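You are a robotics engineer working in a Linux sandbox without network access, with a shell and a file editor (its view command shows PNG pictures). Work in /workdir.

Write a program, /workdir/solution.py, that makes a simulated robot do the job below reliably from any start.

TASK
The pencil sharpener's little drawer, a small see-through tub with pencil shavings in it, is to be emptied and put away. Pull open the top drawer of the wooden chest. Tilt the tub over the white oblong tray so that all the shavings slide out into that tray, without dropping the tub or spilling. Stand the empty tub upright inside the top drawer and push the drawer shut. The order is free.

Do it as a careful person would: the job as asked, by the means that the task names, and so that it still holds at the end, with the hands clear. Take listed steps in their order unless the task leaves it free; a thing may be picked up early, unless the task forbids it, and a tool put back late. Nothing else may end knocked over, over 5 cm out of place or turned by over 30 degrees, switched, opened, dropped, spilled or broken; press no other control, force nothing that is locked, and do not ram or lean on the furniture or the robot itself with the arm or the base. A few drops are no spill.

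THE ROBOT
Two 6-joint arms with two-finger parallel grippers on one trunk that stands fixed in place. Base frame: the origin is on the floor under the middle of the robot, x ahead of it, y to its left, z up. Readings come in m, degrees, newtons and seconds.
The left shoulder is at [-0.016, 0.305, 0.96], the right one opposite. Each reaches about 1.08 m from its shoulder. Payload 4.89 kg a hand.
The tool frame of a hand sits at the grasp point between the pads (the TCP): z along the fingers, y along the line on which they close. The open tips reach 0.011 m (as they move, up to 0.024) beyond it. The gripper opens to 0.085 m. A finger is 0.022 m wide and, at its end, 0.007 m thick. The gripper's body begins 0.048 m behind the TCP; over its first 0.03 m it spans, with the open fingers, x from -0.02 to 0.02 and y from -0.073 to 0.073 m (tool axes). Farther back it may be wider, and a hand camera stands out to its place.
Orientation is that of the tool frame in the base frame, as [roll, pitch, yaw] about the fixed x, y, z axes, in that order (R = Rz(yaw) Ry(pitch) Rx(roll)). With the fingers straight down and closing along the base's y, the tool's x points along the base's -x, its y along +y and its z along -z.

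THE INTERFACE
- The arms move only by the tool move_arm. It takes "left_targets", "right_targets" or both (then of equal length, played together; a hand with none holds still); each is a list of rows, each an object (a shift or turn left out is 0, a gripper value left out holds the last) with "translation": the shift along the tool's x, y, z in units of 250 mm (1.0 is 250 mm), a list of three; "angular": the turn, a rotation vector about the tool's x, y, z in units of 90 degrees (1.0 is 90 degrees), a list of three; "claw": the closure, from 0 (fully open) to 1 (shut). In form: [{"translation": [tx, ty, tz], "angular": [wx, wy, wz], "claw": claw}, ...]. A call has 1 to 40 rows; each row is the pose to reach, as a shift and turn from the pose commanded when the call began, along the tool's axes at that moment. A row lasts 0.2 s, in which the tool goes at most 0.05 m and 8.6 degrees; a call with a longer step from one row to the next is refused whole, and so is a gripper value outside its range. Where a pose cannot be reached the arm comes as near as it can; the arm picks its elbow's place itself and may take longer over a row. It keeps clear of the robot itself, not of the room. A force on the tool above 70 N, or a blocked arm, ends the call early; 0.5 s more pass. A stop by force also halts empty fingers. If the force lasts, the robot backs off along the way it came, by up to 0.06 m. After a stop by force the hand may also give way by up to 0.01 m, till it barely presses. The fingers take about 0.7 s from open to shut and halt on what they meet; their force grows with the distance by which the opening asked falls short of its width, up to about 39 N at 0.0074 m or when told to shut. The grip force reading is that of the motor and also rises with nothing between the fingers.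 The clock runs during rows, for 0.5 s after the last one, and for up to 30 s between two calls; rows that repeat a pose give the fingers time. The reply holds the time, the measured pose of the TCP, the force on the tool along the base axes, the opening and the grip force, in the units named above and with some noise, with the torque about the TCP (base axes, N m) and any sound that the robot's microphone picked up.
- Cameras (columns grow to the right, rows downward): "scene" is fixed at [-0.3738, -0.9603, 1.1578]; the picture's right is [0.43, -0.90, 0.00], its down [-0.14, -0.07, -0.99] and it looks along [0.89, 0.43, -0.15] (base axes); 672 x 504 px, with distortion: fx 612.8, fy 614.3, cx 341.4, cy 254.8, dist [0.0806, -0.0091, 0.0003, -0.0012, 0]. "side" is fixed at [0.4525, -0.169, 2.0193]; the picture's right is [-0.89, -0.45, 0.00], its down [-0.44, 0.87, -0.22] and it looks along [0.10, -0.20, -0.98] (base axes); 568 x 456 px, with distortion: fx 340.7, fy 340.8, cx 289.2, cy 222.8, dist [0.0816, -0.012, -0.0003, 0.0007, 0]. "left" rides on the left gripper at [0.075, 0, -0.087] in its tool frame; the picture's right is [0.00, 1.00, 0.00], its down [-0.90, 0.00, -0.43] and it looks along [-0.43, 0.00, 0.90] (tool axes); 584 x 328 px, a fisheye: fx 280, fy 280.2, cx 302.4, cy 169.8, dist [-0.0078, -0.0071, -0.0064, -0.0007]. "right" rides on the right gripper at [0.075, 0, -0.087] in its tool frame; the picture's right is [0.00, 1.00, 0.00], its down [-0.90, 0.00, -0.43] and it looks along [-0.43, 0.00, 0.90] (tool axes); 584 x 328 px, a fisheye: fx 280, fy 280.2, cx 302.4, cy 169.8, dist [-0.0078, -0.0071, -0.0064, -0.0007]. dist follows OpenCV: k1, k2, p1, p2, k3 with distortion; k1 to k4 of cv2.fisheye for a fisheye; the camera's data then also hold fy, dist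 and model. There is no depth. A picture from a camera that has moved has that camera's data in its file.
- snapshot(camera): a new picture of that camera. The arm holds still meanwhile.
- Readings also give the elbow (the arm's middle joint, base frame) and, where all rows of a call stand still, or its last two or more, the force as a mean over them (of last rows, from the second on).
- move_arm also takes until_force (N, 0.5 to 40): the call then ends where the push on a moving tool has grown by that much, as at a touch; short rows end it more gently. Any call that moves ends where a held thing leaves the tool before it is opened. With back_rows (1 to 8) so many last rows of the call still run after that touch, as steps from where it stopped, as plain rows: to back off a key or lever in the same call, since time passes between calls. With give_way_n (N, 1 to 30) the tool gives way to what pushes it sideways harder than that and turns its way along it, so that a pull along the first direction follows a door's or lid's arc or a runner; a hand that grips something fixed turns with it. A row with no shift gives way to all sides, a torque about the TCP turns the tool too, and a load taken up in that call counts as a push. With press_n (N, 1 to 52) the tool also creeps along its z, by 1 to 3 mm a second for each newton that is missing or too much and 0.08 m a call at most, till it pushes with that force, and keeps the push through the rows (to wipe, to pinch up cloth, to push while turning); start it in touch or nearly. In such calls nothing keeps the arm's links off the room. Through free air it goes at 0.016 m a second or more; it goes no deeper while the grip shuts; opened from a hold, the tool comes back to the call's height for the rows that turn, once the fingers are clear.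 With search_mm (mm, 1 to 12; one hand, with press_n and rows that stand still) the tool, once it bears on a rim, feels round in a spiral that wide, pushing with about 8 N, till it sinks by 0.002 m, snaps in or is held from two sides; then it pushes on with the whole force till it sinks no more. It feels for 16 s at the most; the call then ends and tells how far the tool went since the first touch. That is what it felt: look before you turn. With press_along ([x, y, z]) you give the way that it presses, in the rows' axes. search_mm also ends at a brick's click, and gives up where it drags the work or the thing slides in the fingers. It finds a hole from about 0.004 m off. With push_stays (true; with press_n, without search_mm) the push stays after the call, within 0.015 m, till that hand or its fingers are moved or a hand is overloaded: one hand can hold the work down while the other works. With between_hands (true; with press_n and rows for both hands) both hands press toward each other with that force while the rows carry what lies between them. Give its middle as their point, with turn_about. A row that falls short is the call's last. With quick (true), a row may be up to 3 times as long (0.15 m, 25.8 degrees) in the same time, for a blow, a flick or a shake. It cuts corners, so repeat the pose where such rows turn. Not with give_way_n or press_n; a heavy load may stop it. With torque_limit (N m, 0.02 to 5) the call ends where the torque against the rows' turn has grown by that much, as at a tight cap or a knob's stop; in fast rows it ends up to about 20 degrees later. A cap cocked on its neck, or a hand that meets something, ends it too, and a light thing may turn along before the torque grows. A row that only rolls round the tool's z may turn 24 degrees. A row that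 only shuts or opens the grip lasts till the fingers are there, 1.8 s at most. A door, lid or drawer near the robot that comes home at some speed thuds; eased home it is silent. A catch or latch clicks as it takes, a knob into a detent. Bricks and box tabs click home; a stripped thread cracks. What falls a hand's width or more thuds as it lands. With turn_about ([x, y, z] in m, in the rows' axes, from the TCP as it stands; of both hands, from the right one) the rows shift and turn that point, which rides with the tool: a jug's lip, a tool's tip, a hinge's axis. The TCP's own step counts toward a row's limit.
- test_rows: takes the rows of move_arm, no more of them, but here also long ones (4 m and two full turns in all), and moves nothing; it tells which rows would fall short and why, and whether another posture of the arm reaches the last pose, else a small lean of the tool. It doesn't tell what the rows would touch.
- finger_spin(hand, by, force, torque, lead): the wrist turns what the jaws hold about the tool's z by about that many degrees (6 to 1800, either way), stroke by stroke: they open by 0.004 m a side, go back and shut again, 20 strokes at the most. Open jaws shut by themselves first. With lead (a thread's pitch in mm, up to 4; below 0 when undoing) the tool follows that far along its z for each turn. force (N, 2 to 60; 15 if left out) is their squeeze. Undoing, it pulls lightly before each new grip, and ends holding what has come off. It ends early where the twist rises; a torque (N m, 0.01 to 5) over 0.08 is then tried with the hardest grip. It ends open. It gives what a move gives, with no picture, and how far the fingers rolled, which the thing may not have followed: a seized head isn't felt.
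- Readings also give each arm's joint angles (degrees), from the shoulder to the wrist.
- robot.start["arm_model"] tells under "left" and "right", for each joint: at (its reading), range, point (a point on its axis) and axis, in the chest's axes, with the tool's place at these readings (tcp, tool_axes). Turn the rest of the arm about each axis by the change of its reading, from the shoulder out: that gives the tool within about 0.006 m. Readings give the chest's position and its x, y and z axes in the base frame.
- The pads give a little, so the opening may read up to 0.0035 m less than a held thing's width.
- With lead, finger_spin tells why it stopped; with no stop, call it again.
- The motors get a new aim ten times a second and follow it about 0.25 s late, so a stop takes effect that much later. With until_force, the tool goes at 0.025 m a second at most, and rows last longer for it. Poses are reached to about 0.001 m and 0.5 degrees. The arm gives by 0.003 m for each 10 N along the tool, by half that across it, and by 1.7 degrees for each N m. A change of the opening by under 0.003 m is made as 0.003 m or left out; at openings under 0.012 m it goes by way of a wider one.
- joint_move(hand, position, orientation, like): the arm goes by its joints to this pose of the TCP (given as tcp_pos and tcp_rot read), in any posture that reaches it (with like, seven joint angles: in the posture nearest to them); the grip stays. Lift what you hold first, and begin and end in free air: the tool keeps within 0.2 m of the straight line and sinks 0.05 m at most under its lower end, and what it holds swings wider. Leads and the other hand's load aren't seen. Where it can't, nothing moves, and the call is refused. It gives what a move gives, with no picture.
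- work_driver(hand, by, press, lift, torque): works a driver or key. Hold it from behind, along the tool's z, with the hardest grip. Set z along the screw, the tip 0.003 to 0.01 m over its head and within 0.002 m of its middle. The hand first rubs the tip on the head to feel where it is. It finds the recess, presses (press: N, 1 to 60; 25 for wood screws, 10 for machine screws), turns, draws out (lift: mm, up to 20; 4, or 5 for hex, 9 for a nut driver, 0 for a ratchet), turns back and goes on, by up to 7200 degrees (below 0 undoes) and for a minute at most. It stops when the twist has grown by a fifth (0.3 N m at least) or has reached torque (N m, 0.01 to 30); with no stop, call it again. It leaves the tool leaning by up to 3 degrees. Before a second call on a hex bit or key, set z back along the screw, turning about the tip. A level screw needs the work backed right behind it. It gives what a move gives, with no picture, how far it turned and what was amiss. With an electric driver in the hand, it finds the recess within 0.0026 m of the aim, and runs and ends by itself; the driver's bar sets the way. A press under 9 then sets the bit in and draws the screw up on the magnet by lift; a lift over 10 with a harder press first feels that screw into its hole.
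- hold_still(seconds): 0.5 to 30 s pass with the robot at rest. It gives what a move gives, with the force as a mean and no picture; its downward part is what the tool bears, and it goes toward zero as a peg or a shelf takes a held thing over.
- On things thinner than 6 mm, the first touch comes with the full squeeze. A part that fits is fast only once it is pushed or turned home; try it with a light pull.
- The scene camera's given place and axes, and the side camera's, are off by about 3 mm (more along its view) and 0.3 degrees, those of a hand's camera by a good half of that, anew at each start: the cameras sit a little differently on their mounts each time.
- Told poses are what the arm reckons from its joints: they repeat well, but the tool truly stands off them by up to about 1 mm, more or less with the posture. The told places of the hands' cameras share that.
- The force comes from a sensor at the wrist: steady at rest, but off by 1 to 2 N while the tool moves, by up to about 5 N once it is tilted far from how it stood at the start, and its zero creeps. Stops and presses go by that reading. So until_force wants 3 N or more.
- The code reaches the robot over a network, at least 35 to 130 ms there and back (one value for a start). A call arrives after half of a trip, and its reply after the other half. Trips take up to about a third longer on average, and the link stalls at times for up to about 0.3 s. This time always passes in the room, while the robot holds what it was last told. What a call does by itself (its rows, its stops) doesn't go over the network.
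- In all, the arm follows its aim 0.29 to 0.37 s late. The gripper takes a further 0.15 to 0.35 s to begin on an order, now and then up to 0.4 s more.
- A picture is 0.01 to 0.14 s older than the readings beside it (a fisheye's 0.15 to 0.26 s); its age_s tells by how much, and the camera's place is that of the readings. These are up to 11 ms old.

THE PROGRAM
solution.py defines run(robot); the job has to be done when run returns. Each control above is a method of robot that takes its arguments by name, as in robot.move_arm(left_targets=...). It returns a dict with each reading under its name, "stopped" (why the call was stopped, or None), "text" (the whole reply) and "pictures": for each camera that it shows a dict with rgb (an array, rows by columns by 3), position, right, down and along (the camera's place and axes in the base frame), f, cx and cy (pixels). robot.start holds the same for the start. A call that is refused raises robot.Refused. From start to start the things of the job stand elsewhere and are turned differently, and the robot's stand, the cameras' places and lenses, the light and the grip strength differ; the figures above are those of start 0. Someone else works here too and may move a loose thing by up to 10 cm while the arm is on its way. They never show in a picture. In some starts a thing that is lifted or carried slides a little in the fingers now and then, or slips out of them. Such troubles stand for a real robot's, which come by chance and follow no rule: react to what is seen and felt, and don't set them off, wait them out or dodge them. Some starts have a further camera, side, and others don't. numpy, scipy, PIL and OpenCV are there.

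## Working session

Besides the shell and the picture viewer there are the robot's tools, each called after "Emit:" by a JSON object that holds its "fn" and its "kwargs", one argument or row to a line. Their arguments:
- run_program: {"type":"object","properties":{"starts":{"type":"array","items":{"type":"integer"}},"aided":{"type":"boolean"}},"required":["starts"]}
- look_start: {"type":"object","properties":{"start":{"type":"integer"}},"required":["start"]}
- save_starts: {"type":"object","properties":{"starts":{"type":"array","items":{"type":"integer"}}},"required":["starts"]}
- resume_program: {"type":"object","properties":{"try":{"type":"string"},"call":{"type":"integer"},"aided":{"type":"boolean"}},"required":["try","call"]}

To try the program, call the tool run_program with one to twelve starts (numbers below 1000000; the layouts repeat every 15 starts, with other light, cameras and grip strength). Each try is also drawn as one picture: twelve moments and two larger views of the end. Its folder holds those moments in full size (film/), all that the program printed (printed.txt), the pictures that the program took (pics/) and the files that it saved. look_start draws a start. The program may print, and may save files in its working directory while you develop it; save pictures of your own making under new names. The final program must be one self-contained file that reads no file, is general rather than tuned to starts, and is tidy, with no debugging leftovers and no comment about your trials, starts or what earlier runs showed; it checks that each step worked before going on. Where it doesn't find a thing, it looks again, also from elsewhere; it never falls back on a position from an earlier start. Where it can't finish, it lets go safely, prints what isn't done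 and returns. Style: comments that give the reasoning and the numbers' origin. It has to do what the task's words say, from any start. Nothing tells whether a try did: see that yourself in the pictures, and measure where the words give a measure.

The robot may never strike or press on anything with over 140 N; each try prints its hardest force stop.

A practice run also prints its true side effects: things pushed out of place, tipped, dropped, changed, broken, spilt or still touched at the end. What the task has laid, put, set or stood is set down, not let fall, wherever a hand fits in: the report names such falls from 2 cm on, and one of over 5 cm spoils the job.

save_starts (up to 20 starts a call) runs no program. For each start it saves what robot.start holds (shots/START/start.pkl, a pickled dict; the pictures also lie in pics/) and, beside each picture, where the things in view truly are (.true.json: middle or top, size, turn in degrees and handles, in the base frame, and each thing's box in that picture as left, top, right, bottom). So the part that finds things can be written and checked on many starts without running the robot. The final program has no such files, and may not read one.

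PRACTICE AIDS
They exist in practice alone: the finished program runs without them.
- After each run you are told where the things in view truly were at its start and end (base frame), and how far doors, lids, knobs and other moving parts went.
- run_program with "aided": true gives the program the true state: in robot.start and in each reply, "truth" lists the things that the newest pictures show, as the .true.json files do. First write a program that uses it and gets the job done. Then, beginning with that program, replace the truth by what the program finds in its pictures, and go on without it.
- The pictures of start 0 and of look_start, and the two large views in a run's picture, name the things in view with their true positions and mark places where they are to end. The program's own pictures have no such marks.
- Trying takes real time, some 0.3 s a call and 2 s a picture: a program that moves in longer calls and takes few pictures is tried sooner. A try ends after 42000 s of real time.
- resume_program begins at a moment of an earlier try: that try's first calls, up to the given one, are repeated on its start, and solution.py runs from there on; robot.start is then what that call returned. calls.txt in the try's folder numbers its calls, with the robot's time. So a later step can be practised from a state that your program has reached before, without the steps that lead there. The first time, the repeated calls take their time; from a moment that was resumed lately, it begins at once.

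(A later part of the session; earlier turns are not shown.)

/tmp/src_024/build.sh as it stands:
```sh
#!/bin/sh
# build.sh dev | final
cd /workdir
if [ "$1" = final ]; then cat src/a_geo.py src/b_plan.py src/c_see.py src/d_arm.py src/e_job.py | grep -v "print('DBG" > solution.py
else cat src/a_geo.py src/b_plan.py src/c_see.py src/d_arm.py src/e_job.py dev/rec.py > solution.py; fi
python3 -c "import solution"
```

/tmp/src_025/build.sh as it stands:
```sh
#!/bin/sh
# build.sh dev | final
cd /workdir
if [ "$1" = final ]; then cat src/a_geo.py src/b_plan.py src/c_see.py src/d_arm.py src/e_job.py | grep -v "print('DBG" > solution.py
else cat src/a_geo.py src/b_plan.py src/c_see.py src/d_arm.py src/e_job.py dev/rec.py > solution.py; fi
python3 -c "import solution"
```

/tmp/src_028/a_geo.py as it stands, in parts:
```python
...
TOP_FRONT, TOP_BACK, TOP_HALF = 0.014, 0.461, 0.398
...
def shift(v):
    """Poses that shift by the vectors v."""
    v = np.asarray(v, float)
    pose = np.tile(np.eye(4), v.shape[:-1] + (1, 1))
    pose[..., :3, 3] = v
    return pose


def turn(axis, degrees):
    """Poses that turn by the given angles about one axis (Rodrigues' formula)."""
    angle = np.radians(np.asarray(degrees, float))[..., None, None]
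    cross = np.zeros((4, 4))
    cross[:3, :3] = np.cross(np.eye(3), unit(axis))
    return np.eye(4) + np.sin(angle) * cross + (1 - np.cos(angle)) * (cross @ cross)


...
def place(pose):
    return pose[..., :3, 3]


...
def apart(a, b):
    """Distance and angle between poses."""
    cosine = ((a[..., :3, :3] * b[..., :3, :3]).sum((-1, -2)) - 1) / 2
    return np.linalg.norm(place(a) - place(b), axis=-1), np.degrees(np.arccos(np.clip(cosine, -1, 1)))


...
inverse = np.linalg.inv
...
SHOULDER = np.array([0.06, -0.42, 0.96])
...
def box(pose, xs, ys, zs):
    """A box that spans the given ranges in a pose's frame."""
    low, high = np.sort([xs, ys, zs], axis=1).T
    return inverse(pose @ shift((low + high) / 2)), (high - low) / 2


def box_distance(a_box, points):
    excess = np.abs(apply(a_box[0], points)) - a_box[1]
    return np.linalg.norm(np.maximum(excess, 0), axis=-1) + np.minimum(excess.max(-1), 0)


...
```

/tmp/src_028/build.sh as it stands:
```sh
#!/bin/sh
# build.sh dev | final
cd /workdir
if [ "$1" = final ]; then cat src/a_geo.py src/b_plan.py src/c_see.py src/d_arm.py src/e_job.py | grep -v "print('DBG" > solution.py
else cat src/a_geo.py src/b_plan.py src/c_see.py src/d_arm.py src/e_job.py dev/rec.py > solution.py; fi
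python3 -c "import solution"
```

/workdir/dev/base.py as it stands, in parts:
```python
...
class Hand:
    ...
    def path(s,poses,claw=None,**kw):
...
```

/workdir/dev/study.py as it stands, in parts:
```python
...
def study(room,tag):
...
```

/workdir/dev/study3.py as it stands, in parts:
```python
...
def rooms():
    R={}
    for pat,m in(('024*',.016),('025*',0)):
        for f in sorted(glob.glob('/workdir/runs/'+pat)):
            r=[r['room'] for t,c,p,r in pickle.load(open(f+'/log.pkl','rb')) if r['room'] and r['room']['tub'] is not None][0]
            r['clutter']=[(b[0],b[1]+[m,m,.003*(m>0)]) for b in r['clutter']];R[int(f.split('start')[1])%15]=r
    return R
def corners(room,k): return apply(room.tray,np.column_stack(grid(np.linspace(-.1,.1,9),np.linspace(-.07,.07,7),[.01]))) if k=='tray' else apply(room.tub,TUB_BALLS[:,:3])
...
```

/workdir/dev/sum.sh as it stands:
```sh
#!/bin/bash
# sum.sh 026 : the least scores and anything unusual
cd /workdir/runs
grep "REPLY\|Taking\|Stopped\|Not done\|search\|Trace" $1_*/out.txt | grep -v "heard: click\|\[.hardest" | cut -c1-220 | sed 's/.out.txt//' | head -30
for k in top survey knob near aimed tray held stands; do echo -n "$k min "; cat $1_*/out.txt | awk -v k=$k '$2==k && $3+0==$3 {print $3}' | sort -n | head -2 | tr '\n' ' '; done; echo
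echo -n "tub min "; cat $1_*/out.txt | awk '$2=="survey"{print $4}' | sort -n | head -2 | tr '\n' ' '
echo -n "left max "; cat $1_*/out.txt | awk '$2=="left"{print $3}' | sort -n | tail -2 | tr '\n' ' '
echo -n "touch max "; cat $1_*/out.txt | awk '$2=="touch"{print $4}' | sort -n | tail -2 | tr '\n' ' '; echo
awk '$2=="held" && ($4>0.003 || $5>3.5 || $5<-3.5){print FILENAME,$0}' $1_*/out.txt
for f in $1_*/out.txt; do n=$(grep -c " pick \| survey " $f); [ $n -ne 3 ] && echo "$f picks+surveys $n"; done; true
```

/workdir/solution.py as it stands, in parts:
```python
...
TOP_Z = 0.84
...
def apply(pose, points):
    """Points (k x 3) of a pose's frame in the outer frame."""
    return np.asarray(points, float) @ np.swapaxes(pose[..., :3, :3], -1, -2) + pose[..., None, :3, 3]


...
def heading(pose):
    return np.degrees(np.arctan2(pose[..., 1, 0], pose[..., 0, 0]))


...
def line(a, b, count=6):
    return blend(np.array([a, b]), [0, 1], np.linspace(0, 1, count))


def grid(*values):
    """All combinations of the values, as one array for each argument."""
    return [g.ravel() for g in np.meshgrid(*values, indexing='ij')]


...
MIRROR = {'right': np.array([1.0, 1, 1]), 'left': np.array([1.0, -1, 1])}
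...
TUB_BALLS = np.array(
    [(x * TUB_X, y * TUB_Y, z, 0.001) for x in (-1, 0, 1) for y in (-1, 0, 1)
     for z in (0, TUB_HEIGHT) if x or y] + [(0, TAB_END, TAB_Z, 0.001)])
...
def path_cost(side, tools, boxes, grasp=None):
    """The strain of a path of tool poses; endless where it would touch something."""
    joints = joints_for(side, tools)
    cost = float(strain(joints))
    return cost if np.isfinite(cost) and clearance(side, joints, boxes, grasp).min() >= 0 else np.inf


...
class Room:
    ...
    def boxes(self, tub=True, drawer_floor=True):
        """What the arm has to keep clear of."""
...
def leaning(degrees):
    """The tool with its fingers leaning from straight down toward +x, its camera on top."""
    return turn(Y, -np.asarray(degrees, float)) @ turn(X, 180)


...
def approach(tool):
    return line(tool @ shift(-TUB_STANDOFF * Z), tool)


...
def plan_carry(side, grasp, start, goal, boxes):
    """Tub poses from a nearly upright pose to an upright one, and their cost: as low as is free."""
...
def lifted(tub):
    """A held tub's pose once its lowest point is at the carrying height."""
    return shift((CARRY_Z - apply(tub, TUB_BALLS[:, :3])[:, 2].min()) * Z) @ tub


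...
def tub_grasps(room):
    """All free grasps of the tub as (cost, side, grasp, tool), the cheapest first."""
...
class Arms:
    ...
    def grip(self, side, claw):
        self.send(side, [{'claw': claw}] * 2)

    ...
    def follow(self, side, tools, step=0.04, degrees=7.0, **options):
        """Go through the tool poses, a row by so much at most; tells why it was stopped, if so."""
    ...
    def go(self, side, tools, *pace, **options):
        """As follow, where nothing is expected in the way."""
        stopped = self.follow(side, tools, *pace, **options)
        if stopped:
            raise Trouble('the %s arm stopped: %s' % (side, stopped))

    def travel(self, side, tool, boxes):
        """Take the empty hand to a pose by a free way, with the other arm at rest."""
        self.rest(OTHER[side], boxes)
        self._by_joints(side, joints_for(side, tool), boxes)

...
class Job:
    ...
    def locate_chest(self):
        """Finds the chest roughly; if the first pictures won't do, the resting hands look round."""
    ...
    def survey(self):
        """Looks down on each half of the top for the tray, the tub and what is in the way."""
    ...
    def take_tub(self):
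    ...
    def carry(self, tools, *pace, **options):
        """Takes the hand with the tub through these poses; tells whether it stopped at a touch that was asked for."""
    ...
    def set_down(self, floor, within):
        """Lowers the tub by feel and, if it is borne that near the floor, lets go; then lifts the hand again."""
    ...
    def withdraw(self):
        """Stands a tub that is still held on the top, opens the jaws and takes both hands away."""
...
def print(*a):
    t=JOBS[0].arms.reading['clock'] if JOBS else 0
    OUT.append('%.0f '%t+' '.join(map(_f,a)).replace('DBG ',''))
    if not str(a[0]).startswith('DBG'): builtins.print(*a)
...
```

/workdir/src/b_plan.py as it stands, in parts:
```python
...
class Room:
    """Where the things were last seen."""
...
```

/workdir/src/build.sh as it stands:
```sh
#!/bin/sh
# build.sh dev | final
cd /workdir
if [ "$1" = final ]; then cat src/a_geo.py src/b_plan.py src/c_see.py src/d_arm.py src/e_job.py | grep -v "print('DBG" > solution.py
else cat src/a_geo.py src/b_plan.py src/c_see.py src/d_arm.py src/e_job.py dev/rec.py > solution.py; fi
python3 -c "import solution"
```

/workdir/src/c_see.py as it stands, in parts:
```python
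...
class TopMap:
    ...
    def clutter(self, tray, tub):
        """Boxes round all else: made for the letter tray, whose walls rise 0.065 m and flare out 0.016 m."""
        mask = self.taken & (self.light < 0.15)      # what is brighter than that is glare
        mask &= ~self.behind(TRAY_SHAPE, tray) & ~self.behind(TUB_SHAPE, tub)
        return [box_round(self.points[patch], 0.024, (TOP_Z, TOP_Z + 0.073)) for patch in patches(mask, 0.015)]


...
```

```bash
cd /workdir; cat > dev/study4.py <<'E'
import sys;sys.path.insert(0,'/workdir/dev')
from study3 import *
R=pickle.load(open('/tmp/rooms.pkl','rb'))
def rroom(s):
    r=np.random.default_rng(s);a,b=R[int(r.integers(15))],R[int(r.integers(15))]
    room=Room(a['chest']);c=b['clutter'][0];room.clutter=[(c[0]@b['chest']@inverse(a['chest']),c[1])]
    top=box(room.chest,(TOP_FRONT,TOP_BACK),(-TOP_HALF,TOP_HALF),(0,2))
    while 1:
        room.tub=room.chest@shift([r.uniform(.045,.41),r.uniform(-.355,.0),.84])@turn(Z,r.uniform(0,360))
        room.tray=room.chest@shift([r.uniform(.1,.37),r.uniform(-.31,.01),.84])@turn(Z,r.uniform(0,360))
        P=np.vstack([corners(room,'tub'),corners(room,'tray')])
        if (apart(room.tub,room.tray)[0]>.135 and box_distance(box(room.tray,(-.1,.1),(-.07,.07),(-1,1)),corners(room,'tub')).min()>.015 and box_distance(top,P).max()<.005 and box_distance(room.clutter[0],P*[1,1,0]+[0,0,.87]).min()>0
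            and np.linalg.norm((place(room.tub)-SHOULDER)[:2])<1.05 and np.linalg.norm((place(room.tray)-SHOULDER)[:2])<1.10): return room
if __name__=='__main__':
    for s in range(int(sys.argv[1]),int(sys.argv[2]),2): study(rroom(s),s)
E
(timeout 560 python3 dev/study4.py 0 400 > /tmp/r0.txt & timeout 560 python3 dev/study4.py 1 400 > /tmp/r1.txt; wait); cat /tmp/r0.txt /tmp/r1.txt | wc -l;  cat /tmp/r0.txt /tmp/r1.txt | grep "NO \|REGR\|last 130\|neither" | cut -c1-170
```

```text
182
38 pull left -0.201 tilt 40 d 0.30 | last 130 pick right c 10.35 bear 0 tilt 54 pour c 6.02 az -60 low [0.038 0.048 0.098] carryz 0.045 j3 13 stow 0.3 [ 0.215 -0.09 ] -45
182 pull left -0.201 tilt 40 d 0.30 | REGRASP [ 0.883 -0.003  0.84 ] NO PICK 12 [ 0.883 -0.003  0.84 ] 120.0 [ 1.098 -0.061  0.84 ]
```

```bash
cd /workdir; cat > dev/shuffle.py <<'E'


# ---- DEV: rearrange tub and tray, then do the job afresh
def corners(pose,k): return apply(pose,np.column_stack(grid(np.linspace(-.1,.1,9),np.linspace(-.07,.07,7),[.01]))) if k=='tray' else apply(pose,TUB_BALLS[:,:3])
def fits(room,tub,tray,m=.015):
    top=box(room.chest,(TOP_FRONT,TOP_BACK),(-TOP_HALF,TOP_HALF),(0,2));P=np.vstack([corners(tub,'tub'),corners(tray,'tray')])
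    return (box_distance(box(tray,(-.1,.1),(-.07,.07),(-1,1)),corners(tub,'tub')).min()>m and box_distance(top,P).max()<.018-m
            and min(box_distance(c,P*[1,1,0]+[0,0,.87]).min() for c in room.clutter)>m-.015)
def tray_move(room,r):
    t0=room.tray;room.tray=None;boxes=room.boxes();room.tray=t0
    for _ in range(3000):
        t1=room.chest@shift([r.uniform(.1,.37),r.uniform(-.31,.01),.84])@turn(Z,r.uniform(0,360))
        if np.linalg.norm((place(t1)-SHOULDER)[:2])>1.09 or apart(t0,t1)[1]>90 or not fits(room,room.tub,t1): continue
        way=line(t0,t1,15)
        if not all(fits(room,room.tub,t,.003) for t in way[1:]): continue
        for side,(x,y,b),flip,tilt in itertools.product(MIRROR,((0,.066,0),(0,-.066,0),(.096,0,90),(-.096,0,90)),(0,180),(20,40,55)):
            g=shift([x,y,.017])@turn(Z,b+flip)@leaning(tilt)@shift(-.013*Z)
            if np.isfinite(path_cost(side,np.concatenate([approach(t0@g),way@g,approach(t1@g)[::-1]]),boxes)): return side,way@g,t1
def tub_move(room,r):
    G=tub_grasps(room);boxes=room.boxes(tub=False)
    for _ in range(3000):
        t1=room.chest@shift([r.uniform(.045,.41),r.uniform(-.355,.0),.84])@turn(Z,r.uniform(0,360))
        if np.linalg.norm((place(t1)-SHOULDER)[:2])>1.04 or apart(t1,room.tray)[0]<.135 or not fits(room,t1,room.tray): continue
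        for c,side,g,tool in G:
            if np.isfinite(path_cost(side,approach(t1@g),boxes)):
                way=plan_carry(side,g,lifted(tool@inverse(g)),lifted(t1),boxes)[1]
                if way is not None: return side,g,way
_work=Job.work
def work(job):
    global plan_pick
    r=np.random.default_rng(int(job.first['scene'].rgb.sum())%100000);a=job.arms
    job.locate_chest();job.survey();room=job.room
    m=tray_move(room,r)
    if m:
        side,tools,t1=m
        a.travel(side,approach(tools[0])[0],room.boxes());a.grip(side,.55);a.follow(side,tools[0],.01,until_force=5);a.grip(side,1)
        a.go(side,shift(.001*Z)@tools,.02,5);a.grip(side,.6);a.go(side,approach(tools[-1])[0],.02);a.grip(side,0);room.tray=t1
    m=tub_move(room,r)
    if m:
        keep=plan_pick;plan_pick=lambda room:(0,m[0],m[1])
        job.take_tub();plan_pick=keep
        job.carry(m[2][2:]@job.grasp,.025,6);job.set_down(TOP_Z,.02)
    job.withdraw();print('SHUFFLED tub',place(room.tub)[:2].round(2),round(heading(room.tub)),'tray',place(room.tray)[:2].round(2),round(heading(room.tray)))
    job.sighted=None;_work(job)
Job.work=work
E
src/build.sh dev; cat dev/shuffle.py >> solution.py; python3 - <<'E'
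from solution import *
R=pickle.load(open('/tmp/rooms.pkl','rb'))
for l in range(15):
    room=Room(R[l]['chest']);vars(room).update(R[l]);r=np.random.default_rng(l);t=time.time()
    m=tray_move(room,r)
    if m: room.tray=m[2]
    n=tub_move(room,r);builtins.print(l,bool(m),bool(n),round(time.time()-t),end='; ')
E
```

```text
0 True True 0; 1 True True 0; 2 True True 0; 3 True True 0; 4 True True 0; 5 True True 0; 6 True True 0; 7 True True 0; 8 False True 1; 9 True True 0; 10 True True 0; 11 True True 0; 12 True True 0; 13 True True 0; 14 True True 0; 
```

Emit:
{"fn": "run_program", "kwargs": {
  "starts": [60,61,62,63,64,65,66,67,68,69,71,74],
  "aided": true
}}

```text
start 60: the program ran to its end; ended at 204 s after 85 calls; force stops 0; side effects: palette was pushed out of place; picture: runs/034_start60/film.png
truly, at the start (base frame, m): top chest drawer middle [0.724, -0.582, 0.734], slid to 0.0 (shut 0.0, open 0.343); shavings tub middle [0.523, -0.851, 0.86], turned 163.0 degrees; palette tray middle [0.815, -0.707, 0.848], turned -67.0 degrees
truly, at the end (base frame, m): top chest drawer middle [0.724, -0.582, 0.734], slid to 0.0 (shut 0.0, open 0.343); shavings tub middle [0.827, -0.466, 0.737], turned 150.0 degrees; palette tray middle [0.654, -0.688, 0.848], turned -120.0 degrees
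truly, parts that move: top chest drawer slides from 0 (shut) to 343 (open) mm: 0 at the start, 0 to 238.2 on the way, 0 at the end; second chest drawer slides from 0 (shut) to 343 (open) mm: 0 at the start, 0 to 0 on the way, 0 at the end; third chest drawer slides from 0 (shut) to 343 (open) mm: -0 at the start, -0 to -0 on the way, -0 at the end; pencil tin lid turns from 0 (shut) to 104 (open) degrees: 104 at the start, 104 to 104 on the way, 104 at the end
SHUFFLED tub [ 0.46 -0.81] 15 tray [ 0.65 -0.69] 58
The tub is emptied and stands in the shut drawer.

start 61: the program ran to its end; ended at 249 s after 93 calls; force stops 0; side effects: none; picture: runs/034_start61/film.png
truly, at the start (base frame, m): top chest drawer middle [0.923, 0.1, 0.734], slid to 0.0 (shut 0.0, open 0.343); shavings tub middle [0.849, -0.213, 0.86], turned 56.0 degrees; palette tray middle [0.86, 0.0, 0.848], turned 76.0 degrees
truly, at the end (base frame, m): top chest drawer middle [0.923, 0.1, 0.734], slid to -0.0 (shut 0.0, open 0.343); shavings tub middle [0.994, 0.152, 0.737], turned -28.0 degrees; palette tray middle [0.957, -0.071, 0.848], turned 66.0 degrees
truly, parts that move: top chest drawer slides from 0 (shut) to 343 (open) mm: 0 at the start, 0 to 299.2 on the way, -0 at the end; second chest drawer slides from 0 (shut) to 343 (open) mm: 0 at the start, 0 to 0 on the way, 0 at the end; third chest drawer slides from 0 (shut) to 343 (open) mm: -0 at the start, -0 to -0 on the way, -0 at the end
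SHUFFLED tub [ 0.84 -0.14] 28 tray [0.95 0.04] 111
The tub is emptied and stands in the shut drawer.

start 62: the program ran to its end; ended at 227 s after 89 calls; force stops 0; side effects: none; picture: runs/034_start62/film.png
truly, at the start (base frame, m): top chest drawer middle [0.923, 0.15, 0.734], slid to 0.0 (shut 0.0, open 0.343); shavings tub middle [1.051, -0.148, 0.86], turned 28.0 degrees; palette tray middle [0.882, 0.118, 0.848], turned 110.0 degrees
truly, at the end (base frame, m): top chest drawer middle [0.923, 0.15, 0.734], slid to 0.0 (shut 0.0, open 0.343); shavings tub middle [1.01, 0.205, 0.737], turned 61.0 degrees; palette tray middle [0.878, 0.086, 0.848], turned 100.0 degrees
truly, parts that move: top chest drawer slides from 0 (shut) to 343 (open) mm: 0 at the start, 0 to 296.9 on the way, 0 at the end; second chest drawer slides from 0 (shut) to 343 (open) mm: 0 at the start, 0 to 0 on the way, 0 at the end; third chest drawer slides from 0 (shut) to 343 (open) mm: -0 at the start, -0 to -0 on the way, -0 at the end
SHUFFLED tub [ 1.01 -0.15] 64 tray [0.87 0.09] 101
The tub is emptied and stands in the shut drawer.

start 63: the program ran to its end; ended at 235 s after 90 calls; force stops 0; side effects: palette was pushed out of place; picture: runs/034_start63/film.png
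truly, at the start (base frame, m): top chest drawer middle [0.923, 0.1, 0.734], slid to 0.0 (shut 0.0, open 0.343); shavings tub middle [1.048, -0.094, 0.86], turned 104.0 degrees; palette tray middle [0.872, -0.201, 0.848], turned -13.0 degrees
truly, at the end (base frame, m): top chest drawer middle [0.923, 0.1, 0.734], slid to 0.0 (shut 0.0, open 0.343); shavings tub middle [0.916, 0.319, 0.737], turned -165.0 degrees; palette tray middle [0.887, -0.03, 0.848], turned -18.0 degrees
truly, parts that move: top chest drawer slides from 0 (shut) to 343 (open) mm: 0 at the start, 0 to 297.3 on the way, 0 at the end; pencil tin lid turns from 0 (shut) to 104 (open) degrees: 104 at the start, 104 to 104 on the way, 104 at the end; second chest drawer slides from 0 (shut) to 343 (open) mm: 0 at the start, 0 to 0 on the way, 0 at the end; third chest drawer slides from 0 (shut) to 343 (open) mm: -0 at the start, -0 to -0 on the way, -0 at the end
SHUFFLED tub [ 1.07 -0.25] 119 tray [ 0.89 -0.03] 161
The tub is emptied and stands in the shut drawer.

start 64: the program ran to its end; ended at 251 s after 93 calls; force stops 0; side effects: palette was pushed out of place; picture: runs/034_start64/film.png
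truly, at the start (base frame, m): top chest drawer middle [0.873, 0.15, 0.734], slid to 0.0 (shut 0.0, open 0.343); shavings tub middle [0.951, -0.183, 0.86], turned -153.0 degrees; palette tray middle [1.044, 0.045, 0.848], turned 84.0 degrees
truly, at the end (base frame, m): top chest drawer middle [0.873, 0.15, 0.734], slid to -0.0 (shut 0.0, open 0.343); shavings tub middle [0.846, 0.39, 0.737], turned -76.0 degrees; palette tray middle [0.842, -0.054, 0.848], turned 20.0 degrees
truly, parts that move: top chest drawer slides from 0 (shut) to 343 (open) mm: 0 at the start, 0 to 299.4 on the way, -0 at the end; second chest drawer slides from 0 (shut) to 343 (open) mm: 0 at the start, 0 to 0 on the way, 0 at the end; pencil tin lid turns from 0 (shut) to 104 (open) degrees: 104 at the start, 104 to 104 on the way, 104 at the end; third chest drawer slides from 0 (shut) to 343 (open) mm: -0 at the start, -0 to -0 on the way, -0 at the end
SHUFFLED tub [ 1.  -0.2] -162 tray [ 0.84 -0.05] 19
The tub is emptied and stands in the shut drawer.

start 65: the program ran to its end; ended at 238 s after 90 calls; force stops 0; side effects: palette was pushed out of place; picture: runs/034_start65/film.png
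truly, at the start (base frame, m): top chest drawer middle [0.923, 0.1, 0.734], slid to 0.0 (shut 0.0, open 0.343); shavings tub middle [0.82, -0.239, 0.86], turned -156.0 degrees; palette tray middle [0.96, 0.015, 0.848], turned 15.0 degrees
truly, at the end (base frame, m): top chest drawer middle [0.923, 0.1, 0.734], slid to 0.0 (shut 0.0, open 0.343); shavings tub middle [0.908, 0.34, 0.737], turned -76.0 degrees; palette tray middle [0.977, 0.102, 0.848], turned -14.0 degrees
truly, parts that move: top chest drawer slides from 0 (shut) to 343 (open) mm: 0 at the start, 0 to 294.2 on the way, 0 at the end; second chest drawer slides from 0 (shut) to 343 (open) mm: 0 at the start, 0 to 0 on the way, 0 at the end; third chest drawer slides from 0 (shut) to 343 (open) mm: -0 at the start, -0 to -0 on the way, -0 at the end; pencil tin lid turns from 0 (shut) to 104 (open) degrees: 104 at the start, 104 to 104 on the way, 104 at the end
SHUFFLED tub [ 1.   -0.17] -130 tray [0.96 0.11] -12
The tub is emptied and stands in the shut drawer.

start 66: the program ran to its end; ended at 223 s after 89 calls; force stops 0; side effects: palette was pushed out of place; picture: runs/034_start66/film.png
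truly, at the start (base frame, m): top chest drawer middle [0.873, 0.1, 0.734], slid to 0.0 (shut 0.0, open 0.343); shavings tub middle [0.894, -0.104, 0.86], turned -121.0 degrees; palette tray middle [0.893, 0.075, 0.848], turned -158.0 degrees
truly, at the end (base frame, m): top chest drawer middle [0.873, 0.1, 0.734], slid to -0.0 (shut 0.0, open 0.343); shavings tub middle [0.852, 0.347, 0.737], turned -165.0 degrees; palette tray middle [0.956, 0.071, 0.848], turned -110.0 degrees
truly, parts that move: top chest drawer slides from 0 (shut) to 343 (open) mm: 0 at the start, 0 to 299.3 on the way, -0 at the end; second chest drawer slides from 0 (shut) to 343 (open) mm: 0 at the start, 0 to 0 on the way, 0 at the end; third chest drawer slides from 0 (shut) to 343 (open) mm: -0 at the start, -0 to -0 on the way, -0 at the end
SHUFFLED tub [ 0.86 -0.12] 168 tray [0.96 0.07] 72
The tub is emptied and stands in the shut drawer.

start 67: the program ran to its end; ended at 215 s after 89 calls; force stops 0; side effects: palette was pushed out of place; picture: runs/034_start67/film.png
truly, at the start (base frame, m): top chest drawer middle [0.823, 0.1, 0.734], slid to 0.0 (shut 0.0, open 0.343); shavings tub middle [1.029, -0.252, 0.86], turned 13.0 degrees; palette tray middle [0.9, 0.043, 0.848], turned 50.0 degrees
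truly, at the end (base frame, m): top chest drawer middle [0.823, 0.1, 0.734], slid to 0.0 (shut 0.0, open 0.343); shavings tub middle [0.806, 0.283, 0.737], turned 106.0 degrees; palette tray middle [1.015, 0.051, 0.848], turned 62.0 degrees
truly, parts that move: top chest drawer slides from 0 (shut) to 343 (open) mm: 0 at the start, 0 to 278.3 on the way, 0 at the end; second chest drawer slides from 0 (shut) to 343 (open) mm: 0 at the start, 0 to 0 on the way, 0 at the end; third chest drawer slides from 0 (shut) to 343 (open) mm: -0 at the start, -0 to -0 on the way, -0 at the end; pencil tin lid turns from 0 (shut) to 104 (open) degrees: 104 at the start, 104 to 104 on the way, 104 at the end
SHUFFLED tub [ 0.73 -0.18] 84 tray [1.   0.06] 63
The tub is emptied and stands in the shut drawer.

start 68: the program ran to its end; ended at 231 s after 84 calls; force stops 0; side effects: none; picture: runs/034_start68/film.png
truly, at the start (base frame, m): top chest drawer middle [0.923, 0.15, 0.734], slid to 0.0 (shut 0.0, open 0.343); shavings tub middle [0.796, -0.074, 0.86], turned 179.0 degrees; palette tray middle [0.932, -0.048, 0.848], turned -85.0 degrees
truly, at the end (base frame, m): top chest drawer middle [0.923, 0.15, 0.734], slid to 0.0 (shut 0.0, open 0.343); shavings tub middle [0.969, 0.092, 0.737], turned -120.0 degrees; palette tray middle [0.932, -0.048, 0.848], turned -85.0 degrees
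truly, parts that move: top chest drawer slides from 0 (shut) to 343 (open) mm: 0 at the start, 0 to 300.5 on the way, 0 at the end; second chest drawer slides from 0 (shut) to 343 (open) mm: 0 at the start, 0 to 0 on the way, 0 at the end; third chest drawer slides from 0 (shut) to 343 (open) mm: -0 at the start, -0 to -0 on the way, -0 at the end
SHUFFLED tub [0.84 0.12] -78 tray [ 0.93 -0.05] 95
The tub is emptied and stands in the shut drawer.

start 69: the program ran to its end; ended at 212 s after 86 calls; force stops 0; side effects: palette was pushed out of place; picture: runs/034_start69/film.png
truly, at the start (base frame, m): top chest drawer middle [0.724, -0.582, 0.734], slid to 0.0 (shut 0.0, open 0.343); shavings tub middle [0.572, -0.791, 0.86], turned -34.0 degrees; palette tray middle [0.815, -0.718, 0.848], turned -1.0 degrees
truly, at the end (base frame, m): top chest drawer middle [0.724, -0.582, 0.734], slid to 0.0 (shut 0.0, open 0.343); shavings tub middle [0.671, -0.58, 0.737], turned -30.0 degrees; palette tray middle [0.771, -0.75, 0.848], turned 26.0 degrees
truly, parts that move: top chest drawer slides from 0 (shut) to 343 (open) mm: 0 at the start, 0 to 225.1 on the way, 0 at the end; second chest drawer slides from 0 (shut) to 343 (open) mm: 0 at the start, 0 to 0 on the way, 0 at the end; third chest drawer slides from 0 (shut) to 343 (open) mm: -0 at the start, -0 to -0 on the way, -0 at the end
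SHUFFLED tub [ 0.65 -0.91] -60 tray [ 0.77 -0.75] 28
The tub is emptied and stands in the shut drawer.

start 71: the program ran to its end; ended at 201 s after 80 calls; force stops 0; side effects: none; picture: runs/034_start71/film.png
truly, at the start (base frame, m): top chest drawer middle [0.973, 0.1, 0.734], slid to 0.0 (shut 0.0, open 0.343); shavings tub middle [0.899, -0.249, 0.86], turned 130.0 degrees; palette tray middle [0.958, 0.036, 0.848], turned 55.0 degrees
truly, at the end (base frame, m): top chest drawer middle [0.973, 0.1, 0.734], slid to 0.0 (shut 0.0, open 0.343); shavings tub middle [0.961, 0.345, 0.737], turned -165.0 degrees; palette tray middle [0.958, 0.036, 0.848], turned 55.0 degrees
truly, parts that move: top chest drawer slides from 0 (shut) to 343 (open) mm: 0 at the start, 0 to 296.1 on the way, 0 at the end; pencil tin lid turns from 0 (shut) to 104 (open) degrees: 104 at the start, 104 to 104 on the way, 104 at the end; second chest drawer slides from 0 (shut) to 343 (open) mm: 0 at the start, 0 to 0 on the way, 0 at the end; third chest drawer slides from 0 (shut) to 343 (open) mm: -0 at the start, -0 to -0 on the way, -0 at the end
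SHUFFLED tub [ 0.96 -0.24] 130 tray [0.96 0.04] 55
The tub is emptied and stands in the shut drawer.

start 74: the program ran to its end; ended at 238 s after 97 calls; force stops 0; side effects: none; picture: runs/034_start74/film.png
truly, at the start (base frame, m): top chest drawer middle [0.15, -0.973, 0.734], slid to 0.0 (shut 0.0, open 0.343); shavings tub middle [0.057, -0.866, 0.86], turned 101.0 degrees; palette tray middle [0.154, -1.128, 0.848], turned 86.0 degrees
truly, at the end (base frame, m): top chest drawer middle [0.15, -0.973, 0.734], slid to -0.0 (shut 0.0, open 0.343); shavings tub middle [0.292, -0.932, 0.737], turned -105.0 degrees; palette tray middle [0.115, -1.131, 0.848], turned 104.0 degrees
truly, parts that move: top chest drawer slides from 0 (shut) to 343 (open) mm: 0 at the start, 0 to 219 on the way, -0 at the end; second chest drawer slides from 0 (shut) to 343 (open) mm: 0 at the start, 0 to 0 on the way, 0 at the end; third chest drawer slides from 0 (shut) to 343 (open) mm: -0 at the start, -0 to -0 on the way, -0 at the end
SHUFFLED tub [-0.16 -0.87] 178 tray [ 0.11 -1.12] 101
The tub is emptied and stands in the shut drawer.
```

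```bash
cd /workdir && ls && cat src/build.sh && dev/sum.sh 034 2>&1 | head -80; wc -l src/*.py
```

```text
dev
mont.py
pics
runs
shots
solution.py
src
start0
summ.py
view
zero.py
#!/bin/sh
# build.sh dev | final
cd /workdir
if [ "$1" = final ]; then cat src/a_geo.py src/b_plan.py src/c_see.py src/d_arm.py src/e_job.py | grep -v "print('DBG" > solution.py
else cat src/a_geo.py src/b_plan.py src/c_see.py src/d_arm.py src/e_job.py dev/rec.py > solution.py; fi
python3 -c "import solution"
top min 0.300 0.311 survey min 0.680 0.682 knob min 0.440 0.470 near min 0.506 0.561 aimed min 0.620 0.674 tray min 0.704 0.710 held min 0.810 0.839 stands min 0.438 0.439 
tub min 0.0000 0.0000 left max 0.0000 0.0008 touch max 0.0025 0.0176 
034_start60/out.txt picks+surveys 5
034_start61/out.txt picks+surveys 5
034_start62/out.txt picks+surveys 5
034_start63/out.txt picks+surveys 5
034_start64/out.txt picks+surveys 5
034_start65/out.txt picks+surveys 5
034_start66/out.txt picks+surveys 5
034_start67/out.txt picks+surveys 5
034_start68/out.txt picks+surveys 5
034_start69/out.txt picks+surveys 5
034_start71/out.txt picks+surveys 5
034_start74/out.txt picks+surveys 8
  279 src/a_geo.py
  356 src/b_plan.py
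  435 src/c_see.py
   87 src/d_arm.py
  407 src/e_job.py
 1564 total
```

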